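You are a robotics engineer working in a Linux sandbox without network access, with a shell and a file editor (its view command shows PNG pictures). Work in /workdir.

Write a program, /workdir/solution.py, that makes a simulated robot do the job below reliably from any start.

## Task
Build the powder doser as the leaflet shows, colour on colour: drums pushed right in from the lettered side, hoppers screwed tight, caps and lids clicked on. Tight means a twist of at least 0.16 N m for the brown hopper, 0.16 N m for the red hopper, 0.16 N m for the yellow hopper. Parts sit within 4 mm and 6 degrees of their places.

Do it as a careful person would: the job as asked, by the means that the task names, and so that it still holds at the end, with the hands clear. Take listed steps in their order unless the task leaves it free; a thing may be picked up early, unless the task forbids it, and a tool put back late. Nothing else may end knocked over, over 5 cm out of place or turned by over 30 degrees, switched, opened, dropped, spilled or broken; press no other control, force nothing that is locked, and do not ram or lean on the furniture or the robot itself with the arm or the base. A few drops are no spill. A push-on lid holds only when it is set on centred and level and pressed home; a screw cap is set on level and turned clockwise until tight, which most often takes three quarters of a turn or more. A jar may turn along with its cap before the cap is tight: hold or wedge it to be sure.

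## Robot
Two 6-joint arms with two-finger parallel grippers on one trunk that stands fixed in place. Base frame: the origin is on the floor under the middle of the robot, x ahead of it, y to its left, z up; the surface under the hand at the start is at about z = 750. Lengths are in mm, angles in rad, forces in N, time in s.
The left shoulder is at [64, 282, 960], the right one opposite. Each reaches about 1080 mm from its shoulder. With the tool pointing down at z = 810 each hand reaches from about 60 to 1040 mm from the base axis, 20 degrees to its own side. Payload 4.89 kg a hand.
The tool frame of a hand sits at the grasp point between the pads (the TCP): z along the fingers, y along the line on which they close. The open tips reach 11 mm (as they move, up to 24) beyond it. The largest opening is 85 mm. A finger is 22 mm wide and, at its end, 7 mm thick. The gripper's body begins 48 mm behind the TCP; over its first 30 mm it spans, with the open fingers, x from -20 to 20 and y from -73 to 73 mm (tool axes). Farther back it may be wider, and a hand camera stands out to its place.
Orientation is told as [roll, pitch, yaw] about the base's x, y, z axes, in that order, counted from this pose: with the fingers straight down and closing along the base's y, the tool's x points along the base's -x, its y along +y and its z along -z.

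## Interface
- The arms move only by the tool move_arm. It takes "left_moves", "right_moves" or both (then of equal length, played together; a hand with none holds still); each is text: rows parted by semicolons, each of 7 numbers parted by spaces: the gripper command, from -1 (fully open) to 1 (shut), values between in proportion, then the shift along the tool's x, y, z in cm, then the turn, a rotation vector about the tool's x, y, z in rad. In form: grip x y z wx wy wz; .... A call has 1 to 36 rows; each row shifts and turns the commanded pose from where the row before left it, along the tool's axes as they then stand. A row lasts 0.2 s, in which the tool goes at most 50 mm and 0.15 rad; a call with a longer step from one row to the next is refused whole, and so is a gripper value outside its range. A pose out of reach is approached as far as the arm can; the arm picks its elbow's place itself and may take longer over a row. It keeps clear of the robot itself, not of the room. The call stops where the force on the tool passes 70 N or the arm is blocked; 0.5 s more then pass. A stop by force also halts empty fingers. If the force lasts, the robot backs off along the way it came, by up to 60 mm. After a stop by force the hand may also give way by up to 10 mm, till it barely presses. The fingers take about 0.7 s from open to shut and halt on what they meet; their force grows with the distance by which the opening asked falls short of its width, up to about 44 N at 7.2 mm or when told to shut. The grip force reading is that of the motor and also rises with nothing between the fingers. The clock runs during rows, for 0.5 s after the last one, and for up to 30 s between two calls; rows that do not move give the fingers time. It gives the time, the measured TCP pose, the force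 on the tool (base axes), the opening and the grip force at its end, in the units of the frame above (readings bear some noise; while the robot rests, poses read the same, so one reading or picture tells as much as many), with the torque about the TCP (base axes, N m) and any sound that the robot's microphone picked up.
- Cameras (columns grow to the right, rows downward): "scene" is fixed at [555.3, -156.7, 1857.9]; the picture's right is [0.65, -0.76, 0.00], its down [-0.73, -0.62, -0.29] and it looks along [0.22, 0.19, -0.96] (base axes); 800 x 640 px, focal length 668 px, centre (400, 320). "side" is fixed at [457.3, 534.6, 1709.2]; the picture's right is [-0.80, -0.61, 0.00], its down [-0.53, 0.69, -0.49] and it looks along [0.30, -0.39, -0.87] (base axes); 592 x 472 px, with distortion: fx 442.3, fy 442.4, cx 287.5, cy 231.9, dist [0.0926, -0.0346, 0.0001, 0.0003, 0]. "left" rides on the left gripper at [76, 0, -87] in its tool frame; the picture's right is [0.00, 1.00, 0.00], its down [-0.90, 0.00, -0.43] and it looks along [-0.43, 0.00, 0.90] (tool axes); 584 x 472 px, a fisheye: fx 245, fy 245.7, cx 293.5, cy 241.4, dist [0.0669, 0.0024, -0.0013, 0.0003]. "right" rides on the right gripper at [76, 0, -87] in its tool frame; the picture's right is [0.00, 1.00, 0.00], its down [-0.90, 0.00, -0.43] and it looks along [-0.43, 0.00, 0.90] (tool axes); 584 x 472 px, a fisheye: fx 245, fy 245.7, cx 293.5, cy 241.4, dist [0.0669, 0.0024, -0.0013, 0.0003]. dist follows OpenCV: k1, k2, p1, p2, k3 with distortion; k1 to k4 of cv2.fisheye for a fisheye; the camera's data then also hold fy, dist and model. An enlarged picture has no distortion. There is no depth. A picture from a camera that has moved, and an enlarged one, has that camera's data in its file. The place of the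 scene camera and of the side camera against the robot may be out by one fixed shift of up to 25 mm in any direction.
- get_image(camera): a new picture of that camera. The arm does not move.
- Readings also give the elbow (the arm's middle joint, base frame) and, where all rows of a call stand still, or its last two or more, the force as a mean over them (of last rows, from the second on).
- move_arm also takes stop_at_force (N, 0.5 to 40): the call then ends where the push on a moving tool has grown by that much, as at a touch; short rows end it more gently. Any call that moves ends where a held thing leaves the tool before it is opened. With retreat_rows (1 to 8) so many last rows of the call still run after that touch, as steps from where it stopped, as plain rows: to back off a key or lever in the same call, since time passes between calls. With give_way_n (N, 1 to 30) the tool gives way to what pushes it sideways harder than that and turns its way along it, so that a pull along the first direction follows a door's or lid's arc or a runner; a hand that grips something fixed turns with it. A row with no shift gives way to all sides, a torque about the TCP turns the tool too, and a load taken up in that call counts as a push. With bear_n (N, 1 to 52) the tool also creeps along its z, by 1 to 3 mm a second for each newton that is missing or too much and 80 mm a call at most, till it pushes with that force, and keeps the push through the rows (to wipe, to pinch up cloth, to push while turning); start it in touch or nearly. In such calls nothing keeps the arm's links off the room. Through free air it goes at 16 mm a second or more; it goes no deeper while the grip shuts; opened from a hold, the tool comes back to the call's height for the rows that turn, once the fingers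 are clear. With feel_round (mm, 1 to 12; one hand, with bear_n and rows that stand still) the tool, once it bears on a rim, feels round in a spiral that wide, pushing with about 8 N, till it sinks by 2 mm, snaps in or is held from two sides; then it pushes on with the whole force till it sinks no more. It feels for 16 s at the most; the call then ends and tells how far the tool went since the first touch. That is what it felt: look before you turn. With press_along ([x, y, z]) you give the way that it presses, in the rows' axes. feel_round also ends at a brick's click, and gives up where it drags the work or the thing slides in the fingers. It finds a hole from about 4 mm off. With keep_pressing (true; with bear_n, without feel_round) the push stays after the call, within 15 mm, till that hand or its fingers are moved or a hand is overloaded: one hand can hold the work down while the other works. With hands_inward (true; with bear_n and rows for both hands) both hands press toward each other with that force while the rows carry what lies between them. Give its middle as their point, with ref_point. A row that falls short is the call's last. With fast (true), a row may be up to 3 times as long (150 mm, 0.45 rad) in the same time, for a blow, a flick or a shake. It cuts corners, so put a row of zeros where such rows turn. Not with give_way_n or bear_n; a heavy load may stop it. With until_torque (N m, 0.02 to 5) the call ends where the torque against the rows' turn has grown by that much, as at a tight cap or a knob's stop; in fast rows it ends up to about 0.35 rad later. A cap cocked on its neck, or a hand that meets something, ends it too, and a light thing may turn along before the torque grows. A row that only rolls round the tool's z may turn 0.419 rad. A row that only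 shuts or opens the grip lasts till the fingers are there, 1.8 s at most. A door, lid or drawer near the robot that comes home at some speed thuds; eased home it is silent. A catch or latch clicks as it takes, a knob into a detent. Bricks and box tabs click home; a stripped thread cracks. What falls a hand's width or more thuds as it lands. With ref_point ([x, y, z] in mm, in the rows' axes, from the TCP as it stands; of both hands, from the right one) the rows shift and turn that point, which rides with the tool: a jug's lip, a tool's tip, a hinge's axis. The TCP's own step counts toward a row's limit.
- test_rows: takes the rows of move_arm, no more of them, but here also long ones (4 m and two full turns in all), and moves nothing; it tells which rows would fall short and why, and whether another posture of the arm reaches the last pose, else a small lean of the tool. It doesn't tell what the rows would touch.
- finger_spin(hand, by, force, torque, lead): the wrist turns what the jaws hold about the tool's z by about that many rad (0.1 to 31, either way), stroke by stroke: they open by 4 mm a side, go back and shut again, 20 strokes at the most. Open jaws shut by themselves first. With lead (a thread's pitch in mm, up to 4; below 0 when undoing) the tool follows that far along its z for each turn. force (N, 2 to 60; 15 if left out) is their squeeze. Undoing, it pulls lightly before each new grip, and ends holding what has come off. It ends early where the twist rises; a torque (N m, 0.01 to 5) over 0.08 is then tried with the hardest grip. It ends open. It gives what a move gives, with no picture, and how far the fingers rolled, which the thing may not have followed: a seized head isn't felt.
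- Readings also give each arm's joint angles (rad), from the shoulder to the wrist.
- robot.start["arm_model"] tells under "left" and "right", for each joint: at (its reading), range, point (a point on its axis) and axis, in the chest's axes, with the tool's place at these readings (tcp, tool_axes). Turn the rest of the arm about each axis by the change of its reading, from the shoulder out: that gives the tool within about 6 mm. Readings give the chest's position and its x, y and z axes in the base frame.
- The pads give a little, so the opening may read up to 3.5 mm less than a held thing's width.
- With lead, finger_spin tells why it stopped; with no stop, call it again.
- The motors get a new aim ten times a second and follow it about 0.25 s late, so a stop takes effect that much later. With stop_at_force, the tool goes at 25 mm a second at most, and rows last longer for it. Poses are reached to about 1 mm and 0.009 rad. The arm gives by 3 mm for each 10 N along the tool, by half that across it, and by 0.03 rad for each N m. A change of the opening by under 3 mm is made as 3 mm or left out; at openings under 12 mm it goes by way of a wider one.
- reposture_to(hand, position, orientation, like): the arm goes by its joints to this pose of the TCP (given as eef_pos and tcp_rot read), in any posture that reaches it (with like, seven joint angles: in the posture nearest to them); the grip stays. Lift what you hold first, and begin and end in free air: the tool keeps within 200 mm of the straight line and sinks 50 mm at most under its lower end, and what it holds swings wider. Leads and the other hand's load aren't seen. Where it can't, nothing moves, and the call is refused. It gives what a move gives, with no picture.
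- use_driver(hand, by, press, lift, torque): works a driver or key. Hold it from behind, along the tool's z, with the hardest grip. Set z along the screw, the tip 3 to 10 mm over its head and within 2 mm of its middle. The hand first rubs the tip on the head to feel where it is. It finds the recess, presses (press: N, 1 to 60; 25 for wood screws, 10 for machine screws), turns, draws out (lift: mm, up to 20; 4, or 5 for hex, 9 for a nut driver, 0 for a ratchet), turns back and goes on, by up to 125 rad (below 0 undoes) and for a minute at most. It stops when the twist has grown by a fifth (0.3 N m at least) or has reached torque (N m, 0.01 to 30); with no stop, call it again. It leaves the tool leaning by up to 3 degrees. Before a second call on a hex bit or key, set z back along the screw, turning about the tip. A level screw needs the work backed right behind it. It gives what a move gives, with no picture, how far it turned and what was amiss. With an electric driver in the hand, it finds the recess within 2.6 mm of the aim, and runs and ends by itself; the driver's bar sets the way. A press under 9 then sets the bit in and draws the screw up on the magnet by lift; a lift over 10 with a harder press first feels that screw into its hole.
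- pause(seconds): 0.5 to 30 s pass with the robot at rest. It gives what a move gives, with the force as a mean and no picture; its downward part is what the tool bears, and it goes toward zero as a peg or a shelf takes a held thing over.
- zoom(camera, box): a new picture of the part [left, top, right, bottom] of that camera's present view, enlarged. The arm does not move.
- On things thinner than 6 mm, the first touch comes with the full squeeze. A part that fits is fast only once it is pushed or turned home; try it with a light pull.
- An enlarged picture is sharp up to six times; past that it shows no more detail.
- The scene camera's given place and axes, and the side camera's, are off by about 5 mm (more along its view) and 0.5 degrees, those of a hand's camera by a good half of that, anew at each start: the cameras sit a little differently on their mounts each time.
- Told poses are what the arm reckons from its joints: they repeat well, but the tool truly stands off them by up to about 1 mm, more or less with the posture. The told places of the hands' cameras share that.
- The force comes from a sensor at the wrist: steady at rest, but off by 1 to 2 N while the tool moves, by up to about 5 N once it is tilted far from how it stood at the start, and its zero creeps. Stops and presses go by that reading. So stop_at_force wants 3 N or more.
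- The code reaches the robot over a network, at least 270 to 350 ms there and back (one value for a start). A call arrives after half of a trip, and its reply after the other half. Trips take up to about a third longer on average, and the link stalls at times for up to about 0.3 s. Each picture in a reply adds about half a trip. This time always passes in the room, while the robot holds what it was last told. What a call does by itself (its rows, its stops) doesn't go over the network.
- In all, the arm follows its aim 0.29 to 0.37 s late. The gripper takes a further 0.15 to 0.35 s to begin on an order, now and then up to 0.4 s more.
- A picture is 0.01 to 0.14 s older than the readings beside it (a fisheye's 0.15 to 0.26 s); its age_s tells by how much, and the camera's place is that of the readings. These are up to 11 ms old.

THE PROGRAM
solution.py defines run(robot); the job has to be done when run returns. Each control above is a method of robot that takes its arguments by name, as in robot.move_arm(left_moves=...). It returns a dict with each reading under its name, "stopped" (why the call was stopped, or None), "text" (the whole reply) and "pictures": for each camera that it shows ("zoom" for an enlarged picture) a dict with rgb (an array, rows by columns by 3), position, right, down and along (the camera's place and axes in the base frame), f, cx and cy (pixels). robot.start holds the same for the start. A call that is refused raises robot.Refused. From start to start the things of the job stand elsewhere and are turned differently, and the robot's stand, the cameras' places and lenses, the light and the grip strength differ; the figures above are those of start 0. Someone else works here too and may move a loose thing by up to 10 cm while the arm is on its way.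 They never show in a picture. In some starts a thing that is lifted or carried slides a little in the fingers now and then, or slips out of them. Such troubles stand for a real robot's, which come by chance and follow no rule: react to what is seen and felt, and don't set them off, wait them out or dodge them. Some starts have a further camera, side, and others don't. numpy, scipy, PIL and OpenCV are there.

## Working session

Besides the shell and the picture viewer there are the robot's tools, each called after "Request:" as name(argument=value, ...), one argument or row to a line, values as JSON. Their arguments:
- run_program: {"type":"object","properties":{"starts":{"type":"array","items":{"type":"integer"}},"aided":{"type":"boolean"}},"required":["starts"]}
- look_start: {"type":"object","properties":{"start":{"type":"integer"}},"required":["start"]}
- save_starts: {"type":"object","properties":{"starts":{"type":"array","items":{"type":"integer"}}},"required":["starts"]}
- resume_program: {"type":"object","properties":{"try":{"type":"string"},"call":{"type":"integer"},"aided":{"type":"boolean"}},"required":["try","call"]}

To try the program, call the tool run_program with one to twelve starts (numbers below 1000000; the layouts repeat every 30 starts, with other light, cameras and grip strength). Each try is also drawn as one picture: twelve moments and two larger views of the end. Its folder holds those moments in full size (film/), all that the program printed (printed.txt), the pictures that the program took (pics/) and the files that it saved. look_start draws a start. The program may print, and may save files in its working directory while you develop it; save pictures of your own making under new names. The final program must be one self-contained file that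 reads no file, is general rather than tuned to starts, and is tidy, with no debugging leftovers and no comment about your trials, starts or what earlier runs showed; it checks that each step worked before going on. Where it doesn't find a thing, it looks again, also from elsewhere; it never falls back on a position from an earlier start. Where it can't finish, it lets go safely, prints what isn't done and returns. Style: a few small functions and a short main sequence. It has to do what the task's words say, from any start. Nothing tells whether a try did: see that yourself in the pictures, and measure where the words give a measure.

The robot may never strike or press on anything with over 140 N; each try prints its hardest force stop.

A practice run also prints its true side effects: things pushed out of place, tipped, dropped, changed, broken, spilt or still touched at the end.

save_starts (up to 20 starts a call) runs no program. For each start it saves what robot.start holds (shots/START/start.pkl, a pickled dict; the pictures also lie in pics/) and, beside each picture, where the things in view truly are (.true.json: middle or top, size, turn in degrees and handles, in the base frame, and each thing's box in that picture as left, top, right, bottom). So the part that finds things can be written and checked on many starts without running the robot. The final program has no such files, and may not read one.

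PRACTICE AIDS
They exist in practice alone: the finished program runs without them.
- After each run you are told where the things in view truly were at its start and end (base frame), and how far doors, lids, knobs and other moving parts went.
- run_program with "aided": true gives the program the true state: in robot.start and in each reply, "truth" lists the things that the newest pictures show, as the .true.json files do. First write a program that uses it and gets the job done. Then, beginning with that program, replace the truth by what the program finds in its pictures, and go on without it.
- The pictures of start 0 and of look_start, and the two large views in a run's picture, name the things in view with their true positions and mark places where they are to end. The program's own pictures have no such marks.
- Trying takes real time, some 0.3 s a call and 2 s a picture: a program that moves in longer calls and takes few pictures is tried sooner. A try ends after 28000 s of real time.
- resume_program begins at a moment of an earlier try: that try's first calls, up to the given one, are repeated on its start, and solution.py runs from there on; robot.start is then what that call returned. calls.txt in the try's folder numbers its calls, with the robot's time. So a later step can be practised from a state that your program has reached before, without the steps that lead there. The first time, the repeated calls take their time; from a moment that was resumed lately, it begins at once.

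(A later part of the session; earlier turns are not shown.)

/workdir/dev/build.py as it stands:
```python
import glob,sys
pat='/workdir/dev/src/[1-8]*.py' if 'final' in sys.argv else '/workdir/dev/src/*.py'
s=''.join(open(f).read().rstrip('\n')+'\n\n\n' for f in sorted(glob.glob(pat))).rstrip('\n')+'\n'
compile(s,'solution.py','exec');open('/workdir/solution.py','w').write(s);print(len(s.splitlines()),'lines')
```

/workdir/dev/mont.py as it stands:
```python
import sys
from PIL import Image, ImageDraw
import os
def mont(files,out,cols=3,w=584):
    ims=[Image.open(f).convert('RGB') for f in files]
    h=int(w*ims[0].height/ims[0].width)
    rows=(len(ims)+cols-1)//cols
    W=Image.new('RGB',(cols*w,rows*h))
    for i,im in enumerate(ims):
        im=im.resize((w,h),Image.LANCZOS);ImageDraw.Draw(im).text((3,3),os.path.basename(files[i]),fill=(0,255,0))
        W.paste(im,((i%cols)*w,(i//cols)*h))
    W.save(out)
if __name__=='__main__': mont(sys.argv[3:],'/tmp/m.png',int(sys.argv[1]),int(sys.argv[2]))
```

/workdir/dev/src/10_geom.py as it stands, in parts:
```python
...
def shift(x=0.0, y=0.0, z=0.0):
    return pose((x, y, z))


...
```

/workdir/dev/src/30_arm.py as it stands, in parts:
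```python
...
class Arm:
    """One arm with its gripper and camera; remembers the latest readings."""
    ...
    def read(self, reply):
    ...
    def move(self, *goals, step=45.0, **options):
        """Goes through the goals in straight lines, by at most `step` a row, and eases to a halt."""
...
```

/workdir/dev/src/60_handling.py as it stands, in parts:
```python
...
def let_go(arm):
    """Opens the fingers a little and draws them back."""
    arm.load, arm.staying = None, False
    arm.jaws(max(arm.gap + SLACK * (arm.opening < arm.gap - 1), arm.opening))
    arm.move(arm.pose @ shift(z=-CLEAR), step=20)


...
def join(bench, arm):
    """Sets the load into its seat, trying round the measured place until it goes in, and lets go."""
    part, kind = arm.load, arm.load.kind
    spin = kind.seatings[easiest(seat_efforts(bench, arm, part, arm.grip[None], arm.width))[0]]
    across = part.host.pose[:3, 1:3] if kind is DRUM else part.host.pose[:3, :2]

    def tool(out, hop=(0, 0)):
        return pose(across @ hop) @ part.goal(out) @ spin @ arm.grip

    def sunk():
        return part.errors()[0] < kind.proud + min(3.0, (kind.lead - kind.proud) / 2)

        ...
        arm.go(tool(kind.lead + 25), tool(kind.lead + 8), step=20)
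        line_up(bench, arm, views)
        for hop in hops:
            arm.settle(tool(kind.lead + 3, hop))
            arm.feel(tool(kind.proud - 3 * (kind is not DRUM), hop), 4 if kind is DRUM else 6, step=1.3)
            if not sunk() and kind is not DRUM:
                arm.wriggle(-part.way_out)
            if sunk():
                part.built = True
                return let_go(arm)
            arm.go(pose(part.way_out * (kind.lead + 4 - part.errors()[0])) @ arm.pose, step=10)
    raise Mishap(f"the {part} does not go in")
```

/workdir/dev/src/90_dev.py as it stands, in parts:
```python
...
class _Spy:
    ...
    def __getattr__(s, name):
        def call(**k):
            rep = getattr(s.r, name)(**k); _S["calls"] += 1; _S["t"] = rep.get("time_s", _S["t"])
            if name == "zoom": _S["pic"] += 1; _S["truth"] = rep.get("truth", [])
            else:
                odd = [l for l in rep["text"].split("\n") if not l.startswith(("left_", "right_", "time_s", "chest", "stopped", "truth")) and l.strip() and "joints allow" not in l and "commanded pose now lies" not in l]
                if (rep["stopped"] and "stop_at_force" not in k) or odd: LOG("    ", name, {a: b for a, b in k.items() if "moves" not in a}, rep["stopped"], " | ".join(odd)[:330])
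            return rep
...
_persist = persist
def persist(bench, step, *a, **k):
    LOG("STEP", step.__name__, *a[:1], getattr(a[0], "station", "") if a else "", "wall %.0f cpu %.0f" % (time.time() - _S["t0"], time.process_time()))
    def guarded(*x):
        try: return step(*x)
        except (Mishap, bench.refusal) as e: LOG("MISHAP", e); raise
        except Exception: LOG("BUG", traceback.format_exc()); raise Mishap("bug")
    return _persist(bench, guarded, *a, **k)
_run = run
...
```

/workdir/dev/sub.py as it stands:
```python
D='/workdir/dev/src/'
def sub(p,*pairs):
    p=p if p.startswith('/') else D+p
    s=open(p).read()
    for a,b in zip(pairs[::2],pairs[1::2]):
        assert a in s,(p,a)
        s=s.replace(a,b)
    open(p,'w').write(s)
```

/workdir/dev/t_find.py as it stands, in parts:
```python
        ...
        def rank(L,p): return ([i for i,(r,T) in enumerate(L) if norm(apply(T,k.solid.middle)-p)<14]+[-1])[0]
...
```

```bash
cd /workdir && export OMP_NUM_THREADS=1 && python dev/build.py && timeout 500 python dev/mock.py 14 0 2>&1 | tail -8 | cut -c1-250; cat dev/t_find.py | head -40
```

```text
1893 lines
   cap False plan 0.7 [r w23 l0.01] join 0.4 press 0.0 press 0.0 press 0.0 press 0.0 press 0.0 press 0.0 press 0.0 press 0.0
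   brown hopper True plan 5.0 [l w56 l0.54] set_down 0.0 plan 1.2 [l w56 l0.79] join 0.6 screw 0.0
   yellow hopper True plan 3.7 [r w56 l0.03] set_down 0.0 plan 1.4 [r w56 l0.52] join 1.1 screw 0.5
   red lid False plan 0.4 [l w18 l0.26] join 0.1 press 0.5 press 0.5 press 0.5 press 0.5 press 0.5 press 0.5 press 0.5 press 0.5
   brown lid False plan 0.0 [l w18 l0.01] join 0.0 press 0.0 press 0.0 press 0.0 press 0.0 press 0.0 press 0.0 press 0.0 press 0.0
   yellow lid False plan 0.4 [r w18 l0.26] join 0.1 press 0.8 press 0.8 press 0.8 press 0.8 press 0.8 press 0.8 press 0.8 press 0.8
Not done: cap, cap, red lid, brown lid, yellow lid
  calls 859 rows 6886 pics 323 cpu 34
exec(open('/workdir/dev/off.py').read())
WANT=[(PLINTH,'slate',1),(BRIDGE,'beech',1),(POST,'beech',2),(CUP,'white',3),(DRUM,'white',3),(CAP,'black',2)]+[(k,c,1) for k in (HOUSING,HOPPER,LID) for c in STATIONS]
for s in map(int,sys.argv[1:]):
    arms,sv,cal=ready(s);tr=truths(s);res=[];t0=time.time();line=''
    for k,c,n in WANT:
        t=time.time();f=sightings(k,c,sv,(440,-620),(1150,650),n);txt=''
        mine=[x['centre'] for x in tr if kind_of(x) is k and (c not in STATIONS or c in x['name'])]
        def rank(L,p): return ([i for i,(r,T) in enumerate(L) if norm(apply(T,k.solid.middle)-p)<14]+[-1])[0]
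        for r,T in f:
            m=apply(T,k.solid.middle);e=[norm(m-x) for x in mine]
            txt+=' %.0f%s'%(r*100,('*' if min(e)<4 else '~' if min(e)<14 else '') if e else '?')
        res+=[(k.name,c,n,f)]
        line+=' | %s%s%s %s'%(k.name[:4],c[0] if c in STATIONS else '',txt,','.join('%d/%d'%(rank(DEBUG[0],p),rank(DEBUG[1],p)) for p in mine))
    print(s,'%.0fs'%(time.time()-t0),line)
    pickle.dump(res,open(f'/tmp/found{s}.pkl','wb'))
```

```bash
cd /workdir && export OMP_NUM_THREADS=1 && sed -i 's/"snap"/"heard: snap"/; s/'"'snap'"'/"heard: snap"/' dev/mock.py && grep -n snap dev/mock.py | cut -c1-200; python - <<'EOF'
exec(open('/workdir/dev/sub.py').read())
sub('/workdir/dev/t_find.py',",','.join('%d/%d'%(rank(DEBUG[0],p),rank(DEBUG[1],p)) for p in mine))",",'')","(440,-620),(1150,650)","*AREA")
sub('60_handling.py','''    part, kind = arm.load, arm.load.kind
    spin = kind.seatings''','''    part, kind, snaps = arm.load, arm.load.kind, arm.snaps
    spin = kind.seatings''','''                part.built = True
                return let_go(arm)''','''                part.built, part.fast = True, not kind.proud or (kind in (CAP, LID) and arm.snaps > snaps)
                return let_go(arm)''')
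EOF
(python dev/t_find.py 0 2 9 13 > /tmp/f1.txt 2>&1 &  python dev/t_find.py 1 4 8 19 > /tmp/f2.txt 2>&1; wait); cat /tmp/f1.txt /tmp/f2.txt | sed 's/  */ /g' | cut -c1-420; python dev/build.py
```

```text
19:        return s.reply(text="heard: snap" if 'bear_n' in o else '')
0 58s | plin 55* 36 32 | brid 47* 37 24 | upri 51* 50* 41 34 | cup 55* 53* 51* 39 33 | drum 69* 62* 57* 36 32 | cap 45* 44* 35 30 | housb 33* 23 15 | housr 41* 18 | housy 48* 21 18 | hoppb 37* 15 15 | hoppr 26? 17? 16? | hoppy 41? 18? 14? | lidb 53? 19? 18? | lidr 52? 24? | lidy 66? 23? 
2 55s | plin 69* 40 39 | brid 64* 43 39 | upri 51* 51* 41 39 | cup 60* 56* 45* 42 42 | drum 77* 71* 66* 41 36 | cap 47* 44* 31 31 | housb 45* 25 19 | housr 44* 20 | housy 43* 18 18 | hoppb 37* 18 17 | hoppr 35? 15? | hoppy 41? 15? 15? | lidb 57? 21? 21? | lidr 60? 23? 21? | lidy 62? 23? 
9 58s | plin 64* 39 35 | brid 57* 42 37 | upri 55* 48* 41 38 | cup 59* 59* 57* 33 | drum 66* 60* 60* 33 32 | cap 54* 49* 30 28 | housb 44* 21 21 | housr 43* 20 9 | housy 39* 20 16 | hoppb 42* 20 | hoppr 23? 18? 17? | hoppy 36? 17? 16? | lidb 60? 34? 21? | lidr 58? 21? 20? | lidy 61? 22? 19? 
13 57s | plin 64* 39 38 | brid 58* 43 34 | upri 54* 48* 37 34 | cup 58* 57* 53* 30 28 | drum 67* 63* 57* 37 35 | cap 49* 32* 29 24 | housb 42* 20 17 | housr 47* 15 | housy 39* 11 10 | hoppb 40* 17 17 | hoppr 23? 17? 12? | hoppy 27? 16? 9? | lidb 58? 21? 16? | lidr 59? 21? 13? | lidy 42? 20? 16? 
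1 61s | plin 63* 38 36 | brid 60* 46 41 | upri 59* 58* 40 29 | cup 60* 54* 54* 35 34 | drum 72* 68* 62* 42 39 | cap 51* 51* 33 32 | housb 35* 21 18 | housr 47* 21 18 | housy 56* 20 14 | hoppb 35* 21 17 | hoppr 43? 20? 16? | hoppy 37? 21? 20? | lidb 60? 22? 20? | lidr 63? 34? 23? | lidy 72? 27? 21? 
4 59s | plin 62* 39 36 | brid 56* 45 39 | upri 54* 54* 36 35 | cup 64* 62* 52* 43 38 | drum 73* 73* 70* 39 38 | cap 59* 49* 34 33 | housb 34* 22 21 | housr 47* 20 20 | housy 52* 21 21 | hoppb 43* 21 18 | hoppr 40? 19? 18? | hoppy 42? 18? 18? | lidb 56? 20? | lidr 57? 31? 25? | lidy 68? 24? 20? 
8 59s | plin 68* 42 42 | brid 62* 44 39 | upri 57* 50* 40 37 | cup 59* 58* 57* 34 30 | drum 71* 71* 64* 39 34 | cap 50* 50* 32 29 | housb 39* 18 16 | housr 45* 17 17 | housy 56* 24 23 | hoppb 41* 15 13 | hoppr 37? 18? | hoppy 45? 22? | lidb 48? 20? 20? | lidr 61? 23? 17? | lidy 66? 26? 
19 55s | plin 56* 37 36 | brid 57* 43 39 | upri 53* 47* 39 39 | cup 57* 52* 44* 44 41 | drum 67* 67* 58* 39 34 | cap 49* 45* 34 31 | housb 40* 17 16 | housr 44* 20 | housy 56* 24 | hoppb 36* 16 15 | hoppr 30? 18? 16? | hoppy 37? 22? | lidb 51? 22? 19? | lidr 55? 21? | lidy 70? 24? 20? 
1893 lines
```

```bash
cd /workdir && python - <<'EOF'
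exec(open('/workdir/dev/sub.py').read())
sub('90_dev.py','return _persist(bench, guarded, *a, **k)','return _persist(bench, guarded, *a, **{"tries": 6, **k})')
EOF
python dev/build.py
```

```text
1893 lines
```

Request:
run_program(
  starts=[14,9,12,0,2,13],
  aided=true,
)

```text
start 14: the program ran to its end; ended at 1911 s after 856 calls; force stops 0; side effects: none; picture: runs/027_start14/film.png
truly, at the start (base frame, mm): doser plinth middle [695.0, 50.0, 758.0], turned -90.0 degrees; doser bridge middle [819.0, 44.0, 758.0], turned -87.0 degrees; beech upright middle [818.0, 268.0, 813.0], turned -88.0 degrees; beech upright middle [805.0, -165.0, 813.0], turned -90.0 degrees; portion cup middle [618.0, 272.0, 778.0], turned -88.0 degrees; brown valve housing middle [557.0, 160.0, 779.0], turned 74.0 degrees; dosing drum middle [616.0, 357.0, 776.0], turned -88.0 degrees; portion cup middle [525.0, 267.0, 768.0], turned -13.0 degrees; red valve housing middle [587.0, -52.0, 779.0], turned 40.0 degrees; dosing drum middle [574.0, -186.0, 771.0], turned 61.0 degrees; portion cup middle [869.0, -239.0, 768.0], turned -56.0 degrees; yellow valve housing middle [879.0, -320.0, 779.0], turned 29.0 degrees; dosing drum middle [605.0, -295.0, 776.0], turned -90.0 degrees; black locking cap middle [833.0, 360.0, 768.0], turned 143.0 degrees; black locking cap middle [782.0, -263.0, 768.0], turned -58.0 degrees; brown hopper middle [871.0, 460.0, 782.0], turned -20.0 degrees
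truly, at the end (base frame, mm): doser plinth middle [695.0, 49.0, 758.0], turned -90.0 degrees; doser bridge middle [694.0, 49.0, 844.0], turned -90.0 degrees; beech upright middle [695.0, 194.0, 809.0], turned -90.0 degrees; beech upright middle [694.0, -96.0, 809.0], turned -90.0 degrees; portion cup middle [695.0, 134.0, 774.0], turned -112.0 degrees; brown valve housing middle [693.0, 134.0, 866.0], turned -90.0 degrees; dosing drum middle [616.0, 357.0, 776.0], turned -88.0 degrees; portion cup middle [695.0, 49.0, 774.0], turned -25.0 degrees; red valve housing middle [693.0, 48.0, 866.0], turned -90.0 degrees; dosing drum middle [534.0, 49.0, 762.0], turned -105.0 degrees; portion cup middle [695.0, -36.0, 774.0], turned 28.0 degrees; yellow valve housing middle [694.0, -36.0, 866.0], turned -90.0 degrees; dosing drum middle [605.0, -295.0, 776.0], turned -90.0 degrees; black locking cap middle [695.0, 194.0, 861.0], turned 170.0 degrees; black locking cap middle [694.0, -96.0, 861.0], turned 1.0 degrees; brown hopper middle [871.0, 460.0, 782.0], turned -20.0 degrees
Trying again: the cup is not where it was
Trying again: the bridge slipped out of the fingers
Trying again: the fingers met something on their way to the bridge
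Trying again: there is no safe way to get at it
Trying again: there is no safe way to get at it
Trying again: there is no safe way to get at it
Trying again: the bridge is not where it was
Trying again: the red housing is not where it was
Trying again: the red housing is not where it was
Trying again: the red housing is not where it was
Trying again: the red housing is not where it was
Trying again: the red housing is not where it was
Not done: bridge, drum, drum, drum, red hopper, brown hopper, yellow hopper, red lid, brown lid, yellow lid

start 9: the program ran to its end; ended at 1878 s after 849 calls; force stops 0; side effects: none; picture: runs/027_start9/film.png
truly, at the start (base frame, mm): doser plinth middle [745.0, 50.0, 758.0], turned -90.0 degrees; doser bridge middle [875.0, 50.0, 758.0], turned -90.0 degrees; beech upright middle [855.0, 265.0, 813.0], turned -90.0 degrees; beech upright middle [855.0, -165.0, 813.0], turned -90.0 degrees; portion cup middle [586.0, 250.0, 768.0], turned -25.0 degrees; brown valve housing middle [743.0, 475.0, 789.0], turned 144.0 degrees; dosing drum middle [666.0, 285.0, 772.0], turned 133.0 degrees; portion cup middle [953.0, 477.0, 768.0], turned 57.0 degrees; red valve housing middle [647.0, -1.0, 779.0], turned 52.0 degrees; dosing drum middle [608.0, -187.0, 768.0], turned 83.0 degrees; portion cup middle [764.0, -207.0, 778.0], turned 178.0 degrees; yellow valve housing middle [927.0, -358.0, 779.0], turned -4.0 degrees; dosing drum middle [655.0, -295.0, 776.0], turned -90.0 degrees; black locking cap middle [919.0, 407.0, 758.0], turned -26.0 degrees; black locking cap middle [908.0, -261.0, 761.0], turned 82.0 degrees; brown hopper middle [820.0, 441.0, 788.0], turned -93.0 degrees
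truly, at the end (base frame, mm): doser plinth middle [745.0, 50.0, 758.0], turned -90.0 degrees; doser bridge middle [745.0, 50.0, 844.0], turned -90.0 degrees; beech upright middle [745.0, 195.0, 809.0], turned -90.0 degrees; beech upright middle [745.0, -95.0, 809.0], turned -90.0 degrees; portion cup middle [745.0, 50.0, 774.0], turned -37.0 degrees; brown valve housing middle [746.0, 134.0, 866.0], turned -90.0 degrees; dosing drum middle [526.0, 24.0, 762.0], turned -105.0 degrees; portion cup middle [745.0, 135.0, 774.0], turned 38.0 degrees; red valve housing middle [745.0, 50.0, 866.0], turned -91.0 degrees; dosing drum middle [733.0, 50.0, 868.0], turned -91.0 degrees; portion cup middle [745.0, -36.0, 774.0], turned -164.0 degrees; yellow valve housing middle [744.0, -36.0, 866.0], turned -91.0 degrees; dosing drum middle [655.0, -295.0, 776.0], turned -90.0 degrees; black locking cap middle [745.0, 195.0, 861.0], turned -69.0 degrees; black locking cap middle [745.0, -95.0, 861.0], turned 166.0 degrees; brown hopper middle [820.0, 441.0, 788.0], turned -75.0 degrees
Trying again: the cup is not where it was
Trying again: the fingers missed the cap
Trying again: something slipped in the right hand
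Trying again: the brown housing is not where it was
Trying again: the brown housing is not where it was
Trying again: the brown housing is not where it was
Trying again: the brown housing is not where it was
Trying again: the brown housing is not where it was
Not done: drum, drum, red hopper, brown hopper, yellow hopper, red lid, brown lid, yellow lid

start 12: the program ran to its end; ended at 1530 s after 695 calls; force stops 0; side effects: none; picture: runs/027_start12/film.png
truly, at the start (base frame, mm): doser plinth middle [798.0, 45.0, 758.0], turned -87.0 degrees; doser bridge middle [925.0, 50.0, 758.0], turned -90.0 degrees; beech upright middle [905.0, 265.0, 813.0], turned -90.0 degrees; beech upright middle [905.0, -165.0, 813.0], turned -90.0 degrees; portion cup middle [650.0, 243.0, 773.0], turned 126.0 degrees; brown valve housing middle [910.0, 318.0, 789.0], turned 43.0 degrees; dosing drum middle [719.0, 412.0, 772.0], turned 68.0 degrees; portion cup middle [775.0, 510.0, 773.0], turned 23.0 degrees; red valve housing middle [1008.0, -234.0, 779.0], turned 144.0 degrees; dosing drum middle [613.0, -213.0, 762.0], turned 17.0 degrees; portion cup middle [639.0, 50.0, 768.0], turned 87.0 degrees; yellow valve housing middle [624.0, -127.0, 779.0], turned 46.0 degrees; dosing drum middle [705.0, -295.0, 776.0], turned -90.0 degrees; black locking cap middle [872.0, 393.0, 768.0], turned 105.0 degrees; black locking cap middle [849.0, -158.0, 768.0], turned 114.0 degrees; brown hopper middle [1036.0, 473.0, 778.0], turned -165.0 degrees
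truly, at the end (base frame, mm): doser plinth middle [798.0, 45.0, 758.0], turned -87.0 degrees; doser bridge middle [797.0, 45.0, 844.0], turned -87.0 degrees; beech upright middle [791.0, 190.0, 809.0], turned -87.0 degrees; beech upright middle [805.0, -100.0, 809.0], turned -88.0 degrees; portion cup middle [799.0, 44.0, 774.0], turned 124.0 degrees; brown valve housing middle [793.0, 130.0, 866.0], turned -88.0 degrees; dosing drum middle [719.0, 412.0, 772.0], turned 68.0 degrees; portion cup middle [796.0, 129.0, 774.0], turned -60.0 degrees; red valve housing middle [797.0, 45.0, 866.0], turned -87.0 degrees; dosing drum middle [539.0, -30.0, 762.0], turned -75.0 degrees; portion cup middle [802.0, -40.0, 774.0], turned 75.0 degrees; yellow valve housing middle [801.0, -40.0, 866.0], turned -87.0 degrees; dosing drum middle [705.0, -295.0, 776.0], turned -90.0 degrees; black locking cap middle [791.0, 190.0, 861.0], turned -166.0 degrees; black locking cap middle [805.0, -100.0, 861.0], turned 141.0 degrees; brown hopper middle [1036.0, 473.0, 778.0], turned -165.0 degrees
Trying again: the upright slipped out of the fingers
Trying again: the red housing is not where it was
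Trying again: the red housing is not where it was
Trying again: the red housing is not where it was
Trying again: the red housing is not where it was
Not done: drum, drum, drum, red hopper, brown hopper, yellow hopper, red lid, brown lid, yellow lid

start 0: the program ran to its end; ended at 1904 s after 867 calls; force stops 1, the hardest at 576 N; side effects: none; picture: runs/027_start0/film.png
truly, at the start (base frame, mm): doser plinth middle [864.0, 52.0, 758.0], turned -90.0 degrees; doser bridge middle [989.0, 56.0, 758.0], turned -91.0 degrees; beech upright middle [955.0, 265.0, 813.0], turned -90.0 degrees; beech upright middle [955.0, -165.0, 813.0], turned -90.0 degrees; portion cup middle [730.0, 295.0, 778.0], turned 104.0 degrees; brown valve housing middle [736.0, 109.0, 779.0], turned 140.0 degrees; dosing drum middle [723.0, 388.0, 770.0], turned -118.0 degrees; portion cup middle [1005.0, 339.0, 774.0], turned 64.0 degrees; red valve housing middle [692.0, -148.0, 779.0], turned -174.0 degrees; dosing drum middle [693.0, -233.0, 762.0], turned -166.0 degrees; portion cup middle [694.0, -18.0, 768.0], turned -156.0 degrees; yellow valve housing middle [684.0, -405.0, 779.0], turned -105.0 degrees; dosing drum middle [755.0, -295.0, 776.0], turned -90.0 degrees; black locking cap middle [1018.0, 406.0, 758.0], turned 152.0 degrees; black locking cap middle [904.0, -237.0, 768.0], turned -69.0 degrees; brown hopper middle [1086.0, 485.0, 778.0], turned -175.0 degrees
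truly, at the end (base frame, mm): doser plinth middle [820.0, 52.0, 758.0], turned -90.0 degrees; doser bridge middle [819.0, 53.0, 844.0], turned -90.0 degrees; beech upright middle [820.0, 197.0, 809.0], turned -90.0 degrees; beech upright middle [819.0, -93.0, 809.0], turned -90.0 degrees; portion cup middle [820.0, 53.0, 774.0], turned 89.0 degrees; brown valve housing middle [819.0, 137.0, 866.0], turned -90.0 degrees; dosing drum middle [580.0, 27.0, 762.0], turned -101.0 degrees; portion cup middle [821.0, 137.0, 774.0], turned 61.0 degrees; red valve housing middle [819.0, 52.0, 866.0], turned -90.0 degrees; dosing drum middle [807.0, 52.0, 868.0], turned -90.0 degrees; portion cup middle [821.0, -32.0, 774.0], turned -156.0 degrees; yellow valve housing middle [819.0, -32.0, 866.0], turned -90.0 degrees; dosing drum middle [755.0, -295.0, 776.0], turned -90.0 degrees; black locking cap middle [820.0, 197.0, 861.0], turned -119.0 degrees; black locking cap middle [819.0, -92.0, 861.0], turned -18.0 degrees; brown hopper middle [1086.0, 485.0, 778.0], turned -175.0 degrees
Trying again: the red housing is not where it was
Trying again: the brown housing is not where it was
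Trying again: there is no safe way to get at it
Trying again: the brown housing is not where it was
Trying again: the brown housing is not where it was
Trying again: the brown housing is not where it was
Trying again: the brown housing is not where it was
Not done: drum, drum, red hopper, brown hopper, yellow hopper, red lid, brown lid, yellow lid

start 2: the program ran to its end; ended at 1934 s after 871 calls; force stops 0; side effects: none; picture: runs/027_start2/film.png
truly, at the start (base frame, mm): doser plinth middle [833.0, -54.0, 758.0], turned -88.0 degrees; doser bridge middle [968.0, -53.0, 758.0], turned -93.0 degrees; beech upright middle [946.0, 168.0, 813.0], turned -93.0 degrees; beech upright middle [955.0, -265.0, 813.0], turned -90.0 degrees; portion cup middle [692.0, 152.0, 773.0], turned 56.0 degrees; brown valve housing middle [880.0, 162.0, 789.0], turned 98.0 degrees; dosing drum middle [751.0, 273.0, 776.0], turned -93.0 degrees; portion cup middle [966.0, 234.0, 778.0], turned 101.0 degrees; red valve housing middle [666.0, -456.0, 779.0], turned 15.0 degrees; dosing drum middle [653.0, -316.0, 762.0], turned -177.0 degrees; portion cup middle [679.0, -183.0, 768.0], turned -65.0 degrees; yellow valve housing middle [1024.0, -344.0, 779.0], turned 168.0 degrees; dosing drum middle [679.0, -365.0, 762.0], turned -42.0 degrees; black locking cap middle [899.0, 341.0, 768.0], turned -118.0 degrees; black locking cap middle [905.0, -362.0, 768.0], turned -163.0 degrees; brown hopper middle [1086.0, 393.0, 778.0], turned 14.0 degrees
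truly, at the end (base frame, mm): doser plinth middle [812.0, -55.0, 758.0], turned -88.0 degrees; doser bridge middle [812.0, -55.0, 844.0], turned -88.0 degrees; beech upright middle [808.0, 90.0, 809.0], turned -88.0 degrees; beech upright middle [817.0, -200.0, 809.0], turned -88.0 degrees; portion cup middle [810.0, 31.0, 774.0], turned 37.0 degrees; brown valve housing middle [809.0, 30.0, 866.0], turned -88.0 degrees; dosing drum middle [751.0, 273.0, 776.0], turned -93.0 degrees; portion cup middle [812.0, -55.0, 774.0], turned 133.0 degrees; red valve housing middle [812.0, -55.0, 866.0], turned -88.0 degrees; dosing drum middle [633.0, -5.0, 762.0], turned 117.0 degrees; portion cup middle [815.0, -140.0, 774.0], turned -45.0 degrees; yellow valve housing middle [814.0, -140.0, 866.0], turned -88.0 degrees; dosing drum middle [679.0, -365.0, 762.0], turned -42.0 degrees; black locking cap middle [808.0, 90.0, 861.0], turned -133.0 degrees; black locking cap middle [817.0, -200.0, 861.0], turned -92.0 degrees; brown hopper middle [1086.0, 393.0, 778.0], turned 14.0 degrees
Trying again: the cup is not where it was
Trying again: the red housing is not where it was
Trying again: the red housing is not where it was
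Trying again: the red housing is not where it was
Trying again: the red housing is not where it was
Trying again: the red housing is not where it was
Trying again: the red housing is not where it was
Not done: drum, drum, drum, red hopper, brown hopper, yellow hopper, red lid, brown lid, yellow lid

start 13: the program ran to its end; ended at 3454 s after 1542 calls; force stops 0; side effects: none; picture: runs/027_start13/film.png
truly, at the start (base frame, mm): doser plinth middle [755.0, 56.0, 758.0], turned -92.0 degrees; doser bridge middle [868.0, 67.0, 758.0], turned -87.0 degrees; beech upright middle [840.0, 278.0, 813.0], turned -91.0 degrees; beech upright middle [865.0, -156.0, 813.0], turned -90.0 degrees; portion cup middle [606.0, 147.0, 768.0], turned 121.0 degrees; brown valve housing middle [924.0, 467.0, 779.0], turned -19.0 degrees; dosing drum middle [642.0, 376.0, 776.0], turned -91.0 degrees; portion cup middle [723.0, 498.0, 778.0], turned 134.0 degrees; red valve housing middle [589.0, -72.0, 779.0], turned 7.0 degrees; dosing drum middle [611.0, -193.0, 767.0], turned 107.0 degrees; portion cup middle [637.0, 31.0, 768.0], turned 39.0 degrees; yellow valve housing middle [562.0, -311.0, 779.0], turned -64.0 degrees; dosing drum middle [665.0, -286.0, 776.0], turned -90.0 degrees; black locking cap middle [921.0, 415.0, 758.0], turned 119.0 degrees; black locking cap middle [895.0, -193.0, 768.0], turned 56.0 degrees; brown hopper middle [814.0, 450.0, 788.0], turned -179.0 degrees
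truly, at the end (base frame, mm): doser plinth middle [755.0, 56.0, 758.0], turned -92.0 degrees; doser bridge middle [757.0, 56.0, 844.0], turned -92.0 degrees; beech upright middle [760.0, 201.0, 809.0], turned -92.0 degrees; beech upright middle [752.0, -89.0, 809.0], turned -92.0 degrees; portion cup middle [756.0, 55.0, 774.0], turned 120.0 degrees; brown valve housing middle [759.0, 141.0, 866.0], turned -92.0 degrees; dosing drum middle [748.0, 142.0, 868.0], turned -92.0 degrees; portion cup middle [758.0, 141.0, 774.0], turned 99.0 degrees; red valve housing middle [757.0, 56.0, 866.0], turned -92.0 degrees; dosing drum middle [743.0, 56.0, 868.0], turned -92.0 degrees; portion cup middle [753.0, -29.0, 774.0], turned 32.0 degrees; yellow valve housing middle [754.0, -29.0, 866.0], turned -92.0 degrees; dosing drum middle [742.0, -29.0, 868.0], turned 88.0 degrees; black locking cap middle [760.0, 201.0, 861.0], turned -163.0 degrees; black locking cap middle [752.0, -89.0, 861.0], turned 72.0 degrees; brown hopper middle [759.0, 141.0, 925.0], turned -48.0 degrees
Trying again: the fingers met something on their way to the cap
Trying again: the bridge is not where it was
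Trying again: the red housing is not where it was
Trying again: the drum slipped out of the fingers
Trying again: the red housing is not where it was
Trying again: the red housing is not where it was
Trying again: the brown housing is not where it was
Trying again: the brown housing is not where it was
Trying again: the brown housing is not where it was
Trying again: the brown housing is not where it was
Trying again: the brown housing is not where it was
Trying again: the yellow housing is not where it was
Trying again: the drum slipped out of the fingers
The doser is built.
```

```bash
cd /workdir; grep -n -B8 -A8 "force on the tool passed\|blocked\|passed 70\| 70 N" runs/027_start0/log.txt | cut -c1-330 | head -50; grep -h "stopped in row" runs/027_start*/log.txt | grep -v feel_round | cut -c20-260 | head -20
```

```text
23-   223 c106 p48   in hand brown housing r0.36 slid [-0.5  0.4  1.1] [ 0.1 -0.4  0. ] true-err [-0.4  0.7 -0.3]
24-   223 c106 p48   set down brown housing None
25-   223 c106 p48   cost set_down 0.0
26-   233 c110 p48   feel set_down True short [ 0.1 -0.2 12. ] F [ 0.5 -0.1  0.4] lean 0.01 
27-   237 c112 p48 DRAG plinth 46.0
28-   237 c112 p48   cost drag 0.3
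29-   240 c114 p49   refit plinth True r0.55/0.47 moved [0.8 0.  1.4] 0.3 true-err [-0.8  0.2 -0.6]
30-   248 c117 p49   feel drag False short [0.2 0.  0.2] F [-0.3  0.  -0.8] lean 0.51 
31:   251 c118 p49      move_arm {'stop_at_force': 35} stopped in row 10 (left hand): the force on the tool passed its limit at 576 N (the readings are from after the stop); the commanded pose is now the measured one stops so far: 1, the hardest at 576 N
32-   252 c119 p49      move_arm {} None stops so far: 1, the hardest at 576 N
33-   255 c120 p49      move_arm {} None stops so far: 1, the hardest at 576 N
34-   257 c121 p49      move_arm {} None stops so far: 1, the hardest at 576 N
35-   261 c123 p50      move_arm {} None stops so far: 1, the hardest at 576 N
36-   261 c124 p51   examine plinth r0.56 n2 [848.8  52.3 750. ] [ 0.1  0.2 -0. ] moved 1.4 true-err [-1.2  0.3  0. ]
37-   261 c124 p51 DRAG plinth 32.35453050467413
38-   261 c124 p51   cost drag 0.2
39-   266 c125 p51      move_arm {} None stops so far: 1, the hardest at 576 N
  move_arm {'stop_at_force': 35} stopped in row 10 (left hand): the force on the tool passed its limit at 576 N (the readings are from after the stop); the commanded pose is now the measured one stops so far: 1, the hardest at 576 N
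  move_arm {'stop_at_force': 6} stopped in row 13 (left hand): the force on the tool changed by as much as was asked; the commanded pose now lies on the row's line, as far along as the tool got stops so far: 1, the hardest at 576 N
  move_arm {'stop_at_force': 6} stopped in row 12 (left hand): the force on the tool changed by as much as was asked; the commanded pose now lies on the row's line, as far along as the tool got stops so far: 1, the hardest at 576 N
  move_arm {'stop_at_force': 6} stopped in row 13 (right hand): the force on the tool changed by as much as was asked; the commanded pose now lies on the row's line, as far along as the tool got stops so far: 1, the hardest at 576 N
   move_arm {'stop_at_force': 6} stopped in row 5 (left hand): the force on the tool changed by as much as was asked; the commanded pose now lies on the row's line, as far along as the tool got stops so far: 1, the hardest at 576 N
   move_arm {'stop_at_force': 6} stopped in row 12 (right hand): the force on the tool changed by as much as was asked; the commanded pose now lies on the row's line, as far along as the tool got stops so far: 1, the hardest at 576 N
   move_arm {'stop_at_force': 6} stopped in row 26 (left hand): the force on the tool changed by as much as was asked; the commanded pose now lies on the row's line, as far along as the tool got stops so far: 1, the hardest at 576 N
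   move_arm {'stop_at_force': 6} stopped in row 11 (left hand): the force on the tool changed by as much as was asked; the commanded pose now lies on the row's line, as far along as the tool got stops so far: 1, the hardest at 576 N
   move_arm {'stop_at_force': 4} stopped in row 8 (left hand): the force on the tool changed by as much as was asked; the commanded pose now lies on the row's line, as far along as the tool got stops so far: 1, the hardest at 576 N
   move_arm {'stop_at_force': 4} stopped in row 8 (right hand): the force on the tool changed by as much as was asked; the commanded pose now lies on the row's line, as far along as the tool got stops so far: 1, the hardest at 576 N
   move_arm {'stop_at_force': 4} stopped in row 13 (right hand): the force on the tool changed by as much as was asked; the commanded pose now lies on the row's line, as far along as the tool got stops so far: 1, the hardest at 576 N
   move_arm {'stop_at_force': 6} stopped in row 16 (left hand): the force on the tool changed by as much as was asked; the commanded pose now lies on the row's line, as far along as the tool got stops so far: 1, the hardest at 576 N
   move_arm {'stop_at_force': 6} stopped in row 16 (left hand): the force on the tool changed by as much as was asked; the commanded pose now lies on the row's line, as far along as the tool got stops so far: 1, the hardest at 576 N
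   move_arm {'stop_at_force': 4} stopped in row 13 (right hand): the force on the tool changed by as much as was asked; the commanded pose now lies on the row's line, as far along as the tool got stops so far: 1, the hardest at 576 N
   move_arm {'stop_at_force': 4} stopped in row 12 (left hand): the force on the tool changed by as much as was asked; the commanded pose now lies on the row's line, as far along as the tool got stops so far: 1, the hardest at 576 N
   move_arm {'stop_at_force': 4} stopped in row 11 (left hand): the force on the tool changed by as much as was asked; the commanded pose now lies on the row's line, as far along as the tool got stops so far: 1, the hardest at 576 N
   move_arm {'stop_at_force': 4} stopped in row 9 (left hand): the force on the tool changed by as much as was asked; the commanded pose now lies on the row's line, as far along as the tool got stops so far: 1, the hardest at 576 N
   move_arm {'stop_at_force': 4} stopped in row 13 (left hand): the force on the tool changed by as much as was asked; the commanded pose now lies on the row's line, as far along as the tool got stops so far: 1, the hardest at 576 N
   move_arm {'stop_at_force': 4} stopped in row 12 (left hand): the force on the tool changed by as much as was asked; the commanded pose now lies on the row's line, as far along as the tool got stops so far: 1, the hardest at 576 N
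  move_arm {} stopped in row 5 (left hand): the held thing left the tool; the commanded pose is now the measured one 
```

View /workdir/runs/027_start13/film.png

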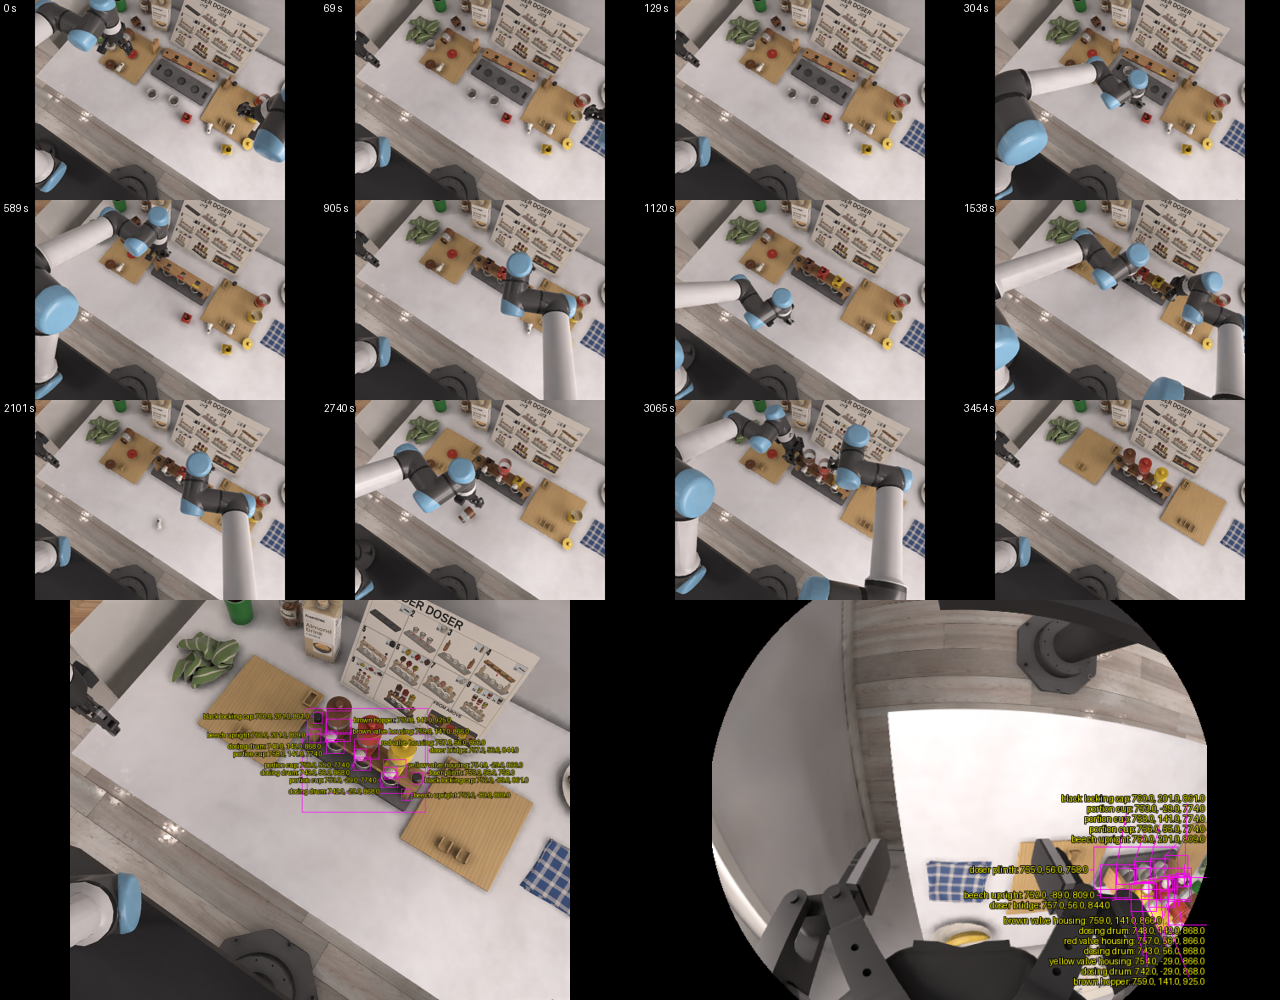

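```bash
cd /workdir && tail -qn1 runs/027_start*/log.txt; python - <<'EOF'
exec(open('/workdir/dev/sub.py').read())
sub('90_dev.py','''and "joints allow" not in l''','''and "joints allow" not in l and "stops so far" not in l''','''(rep["stopped"] and "stop_at_force" not in k)''','''(rep["stopped"] and "as was asked" not in rep["stopped"])''')
EOF
fs=($(ls runs/027_start0/pics/*zoom.png | sort -t/ -k4 -n)); python dev/mont.py 3 430 ${fs[48]} ${fs[49]} ${fs[50]}; sed -n 116,122p runs/027_start0/calls.txt; ls runs/027_start0 runs/027_start0/film; grep -A12 "DRAG" runs/024_start0/log.txt | grep -v "joints allow" | cut -c1-150 | head -20
```

```text
  1904 c867 p281 END wall 2311 cpu 164 mem 304
  1530 c695 p233 END wall 1805 cpu 155 mem 304
  3454 c1542 p490 END wall 5031 cpu 244 mem 303
  1911 c856 p293 END wall 2282 cpu 183 mem 304
  1934 c871 p310 END wall 2296 cpu 177 mem 304
  1878 c849 p279 END wall 2444 cpu 169 mem 302
116 245.2 s move_arm
117 248.1 s move_arm
118 250.7 s move_arm
119 252.1 s move_arm
120 254.7 s move_arm
121 256.7 s move_arm
122 257.1 s zoom
runs/027_start0:
calls.txt
chart.npz
film
film.png
fits.pkl
log.txt
parts.pkl
pics
printed.txt
solution.py

runs/027_start0/film:
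00_0s.png
01_43s.png
02_87s.png
03_155s.png
04_288s.png
05_453s.png
06_692s.png
07_857s.png
08_1063s.png
09_1309s.png
10_1613s.png
11_1904s.png
   244 c118 p48 DRAG plinth 46.0
   244 c118 p48   cost drag 0.3
   248 c120 p49   refit plinth True r0.55/0.47 moved [0.7 0.3 1. ] 0.2 true-err [-0.9  0.4 -0.6]
   259 c126 p49   feel drag False short [-0.   0.3  0.6] F [-0.2  0.1 -0.7] lean 0.50 
--
   274 c133 p51 DRAG plinth 7.116060621142765
   274 c133 p51   cost drag 0.2
   279 c135 p52   refit plinth True r0.65/0.60 moved [-0.  -0.5  0.3] 0.2 true-err [-1.5 -0.2 -0.1]
   283 c138 p52   unsettled reach_for [0.  0.1 0.1] [ 0.4 -0.3  0.2]
   292 c142 p52   feel drag False short [-0.1 -0.   0. ] F [-0.5  0.2 -0.8] lean 0.50 
--
   315 c153 p56 DRAG bridge 60.40754199099638
   315 c153 p56   cost drag 0.4
   320 c155 p57   refit bridge True r0.70/0.52 moved [-0.  -0.1  0.1] 0.1 true-err [-1.1  0.1 -0. ]
   334 c163 p57   feel drag False short [-0.4  0.3 -0.8] F [-0.1  0.2 -0.6] lean 0.50 
```

View /tmp/m.png

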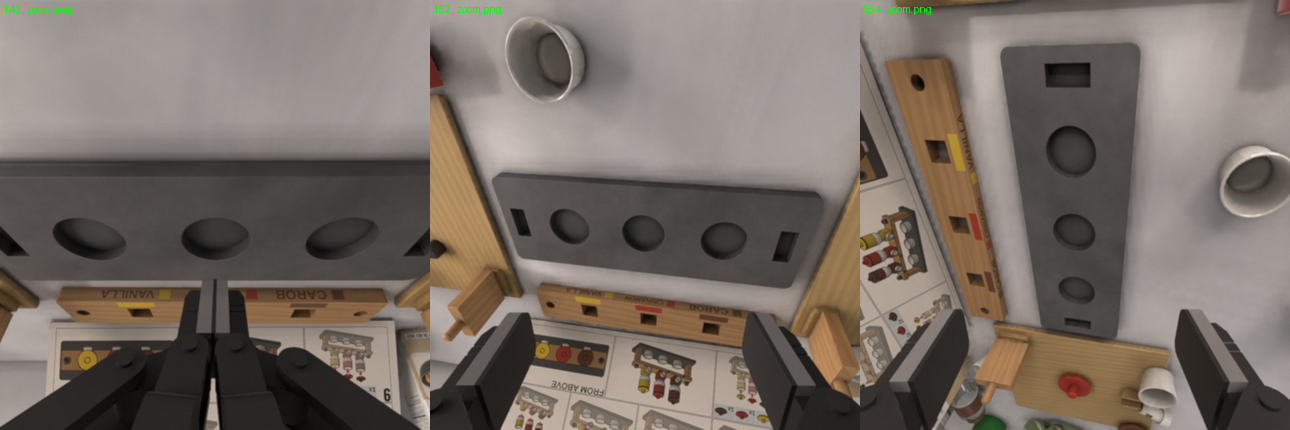

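```bash
cd /workdir && cat > dev/x_head.py <<'EOF'
np.set_printoptions(suppress=True, linewidth=200, precision=2)
class A(Arm):
    def __init__(s, robot, name, opening=0):
        s.robot, s.name, s.side = robot, name, 1 if name == "left" else -1
        s.load = None; s.opening = opening; s.snaps = 0
        s.read(robot.pause(seconds=0.5))
    def read(s, r):
        s.text = r["text"]; s.t = r["time_s"]; s.reply = r; Arm.read(s, r)
    def odd(s): return " | ".join(l for l in s.text.split("\n") if l.strip() and not l.startswith(("left", "right", "time_s", "chest", "truth", "stops so")))[:300]
EOF
cat > dev/x_drag.py <<'EOF'
def run(robot):
    a = A(robot, "left")
    home = a.pose
    print("home", home[:3, 3], a.gap)
    def go(T, tag):
        a.move(T, step=3, stop_at_force=35)
        print(tag, (a.pose - home)[:3, 3], a.force, a.stopped[:75])
    for i in range(12):
        dy, dz = [(0, 0), (1, 0), (-1, 0), (0, 1), (2, -1), (-2, 0)][i % 6]
        go(shift(-50, dy, dz) @ home, "pull")
        go(shift(15, dy, dz) @ home, "back")
EOF
cat dev/src/10_geom.py dev/src/30_arm.py dev/x_head.py dev/x_drag.py > solution.py
```

```text
(no output)
```

Request:
resume_program(
  try="027_start0",
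  call=117,
)

```text
start 0: the program ran to its end; ended at 364 s after 25 calls; force stops 1, the hardest at 70 N; side effects: doser base is still touched; picture: runs/028_start0/film.png
truly, at the start (base frame, mm): doser plinth middle [864.0, 52.0, 758.0], turned -90.0 degrees; doser bridge middle [989.0, 56.0, 758.0], turned -91.0 degrees; beech upright middle [955.0, 265.0, 813.0], turned -90.0 degrees; beech upright middle [955.0, -165.0, 813.0], turned -90.0 degrees; portion cup middle [730.0, 295.0, 778.0], turned 104.0 degrees; brown valve housing middle [736.0, 109.0, 779.0], turned 140.0 degrees; dosing drum middle [723.0, 388.0, 770.0], turned -118.0 degrees; portion cup middle [1005.0, 339.0, 774.0], turned 64.0 degrees; red valve housing middle [692.0, -148.0, 779.0], turned -174.0 degrees; dosing drum middle [693.0, -233.0, 762.0], turned -166.0 degrees; portion cup middle [694.0, -18.0, 768.0], turned -156.0 degrees; yellow valve housing middle [684.0, -405.0, 779.0], turned -105.0 degrees; dosing drum middle [755.0, -295.0, 776.0], turned -90.0 degrees; black locking cap middle [1018.0, 406.0, 758.0], turned 152.0 degrees; black locking cap middle [904.0, -237.0, 768.0], turned -69.0 degrees; brown hopper middle [1086.0, 485.0, 778.0], turned -175.0 degrees
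truly, at the end (base frame, mm): doser plinth middle [837.0, 48.0, 758.0], turned -89.0 degrees; doser bridge middle [989.0, 56.0, 758.0], turned -91.0 degrees; beech upright middle [955.0, 265.0, 813.0], turned -90.0 degrees; beech upright middle [955.0, -165.0, 813.0], turned -90.0 degrees; portion cup middle [730.0, 295.0, 778.0], turned 104.0 degrees; brown valve housing middle [582.0, 127.0, 779.0], turned 105.0 degrees; dosing drum middle [723.0, 388.0, 770.0], turned -118.0 degrees; portion cup middle [1005.0, 339.0, 774.0], turned 64.0 degrees; red valve housing middle [692.0, -148.0, 779.0], turned -174.0 degrees; dosing drum middle [693.0, -233.0, 762.0], turned -166.0 degrees; portion cup middle [694.0, -18.0, 768.0], turned -156.0 degrees; yellow valve housing middle [684.0, -405.0, 779.0], turned -105.0 degrees; dosing drum middle [755.0, -295.0, 776.0], turned -90.0 degrees; black locking cap middle [1018.0, 406.0, 758.0], turned 152.0 degrees; black locking cap middle [904.0, -237.0, 768.0], turned -69.0 degrees; brown hopper middle [1086.0, 485.0, 778.0], turned -175.0 degrees
home [845.6  52.1 785.3] 0.0
pull [-45.5   1.2   6.4] [12.8 -0.4  8.5] 
back [ 5.9 -2.5  0.7] [-17.5   1.   17.4] 
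pull [-40.2   3.2  -1.5] [13.6 -0.9 12.1] 
back [ 6.7 -0.5 -0.5] [-12.7   0.6  14.1] 
pull [-41.3   0.3  -0.1] [13.7  1.5 10.1] 
back [ 6.2 -3.8  0.4] [-16.2   0.9  15.9] 
pull [-41.    1.6  -1. ] [13.7 -1.2 10.8] 
back [ 5.6 -1.9  0.6] [-16.3   2.2  15. ] 
pull [-39.9   3.8  -2. ] [14.7 -0.8 11. ] 
back [ 4.4  0.1 -0.8] [-15.9   1.5  16.5] 
pull [-40.5   0.7  -1.9] [14.2  0.9 10.5] 
back [ 5.7 -3.9  0.5] [-16.9   1.4  16.3] 
pull [-40.5   2.   -1.2] [14.1 -1.   9.8] 
back [ 6.6 -2.1  0. ] [-13.2   1.8  14.9] 
pull [-40.3   2.4  -0.8] [13.7  0.5 11.2] 
back [ 5.5 -2.   0.6] [-14.9   1.7  15.9] 
pull [-40.9   0.6  -1.1] [14.4 -0.1 11.2] 
back [ 4.1 -3.6  0.6] [-5.3  0.8  4.3] stopped in row 19 (left hand): the force on the tool passed its limit at 70
pull [-46.9   0.    4.9] [ 8.6 -0.9  4.5] 
back [ 8.1 -1.   5.2] [-17.3   2.1  17.2] 
pull [-40.6   2.4  -2.8] [12.3 -2.2 12.2] 
back [-9.7  1.5 -2.5] [-0.3  0.3  2.3] stopped in row 15 (left hand): the force on the tool changed by as much as 
pull [-47.2  -2.2   2.7] [8.6 2.3 2.8] 
back [ 8.1 -4.2  4.7] [-14.1   0.7  15.8]
```

```bash
cd /workdir && cat runs/028_start0/printed.txt | cut -c1-150
```

```text
home [845.6  52.1 785.3] 0.0
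pull [-45.5   1.2   6.4] [12.8 -0.4  8.5] 
back [ 5.9 -2.5  0.7] [-17.5   1.   17.4] 
pull [-40.2   3.2  -1.5] [13.6 -0.9 12.1] 
back [ 6.7 -0.5 -0.5] [-12.7   0.6  14.1] 
pull [-41.3   0.3  -0.1] [13.7  1.5 10.1] 
back [ 6.2 -3.8  0.4] [-16.2   0.9  15.9] 
pull [-41.    1.6  -1. ] [13.7 -1.2 10.8] 
back [ 5.6 -1.9  0.6] [-16.3   2.2  15. ] 
pull [-39.9   3.8  -2. ] [14.7 -0.8 11. ] 
back [ 4.4  0.1 -0.8] [-15.9   1.5  16.5] 
pull [-40.5   0.7  -1.9] [14.2  0.9 10.5] 
back [ 5.7 -3.9  0.5] [-16.9   1.4  16.3] 
pull [-40.5   2.   -1.2] [14.1 -1.   9.8] 
back [ 6.6 -2.1  0. ] [-13.2   1.8  14.9] 
pull [-40.3   2.4  -0.8] [13.7  0.5 11.2] 
back [ 5.5 -2.   0.6] [-14.9   1.7  15.9] 
pull [-40.9   0.6  -1.1] [14.4 -0.1 11.2] 
back [ 4.1 -3.6  0.6] [-5.3  0.8  4.3] stopped in row 19 (left hand): the force on the tool passed its limit at 70
pull [-46.9   0.    4.9] [ 8.6 -0.9  4.5] 
back [ 8.1 -1.   5.2] [-17.3   2.1  17.2] 
pull [-40.6   2.4  -2.8] [12.3 -2.2 12.2] 
back [-9.7  1.5 -2.5] [-0.3  0.3  2.3] stopped in row 15 (left hand): the force on the tool changed by as much as 
pull [-47.2  -2.2   2.7] [8.6 2.3 2.8] 
back [ 8.1 -4.2  4.7] [-14.1   0.7  15.8] 
```

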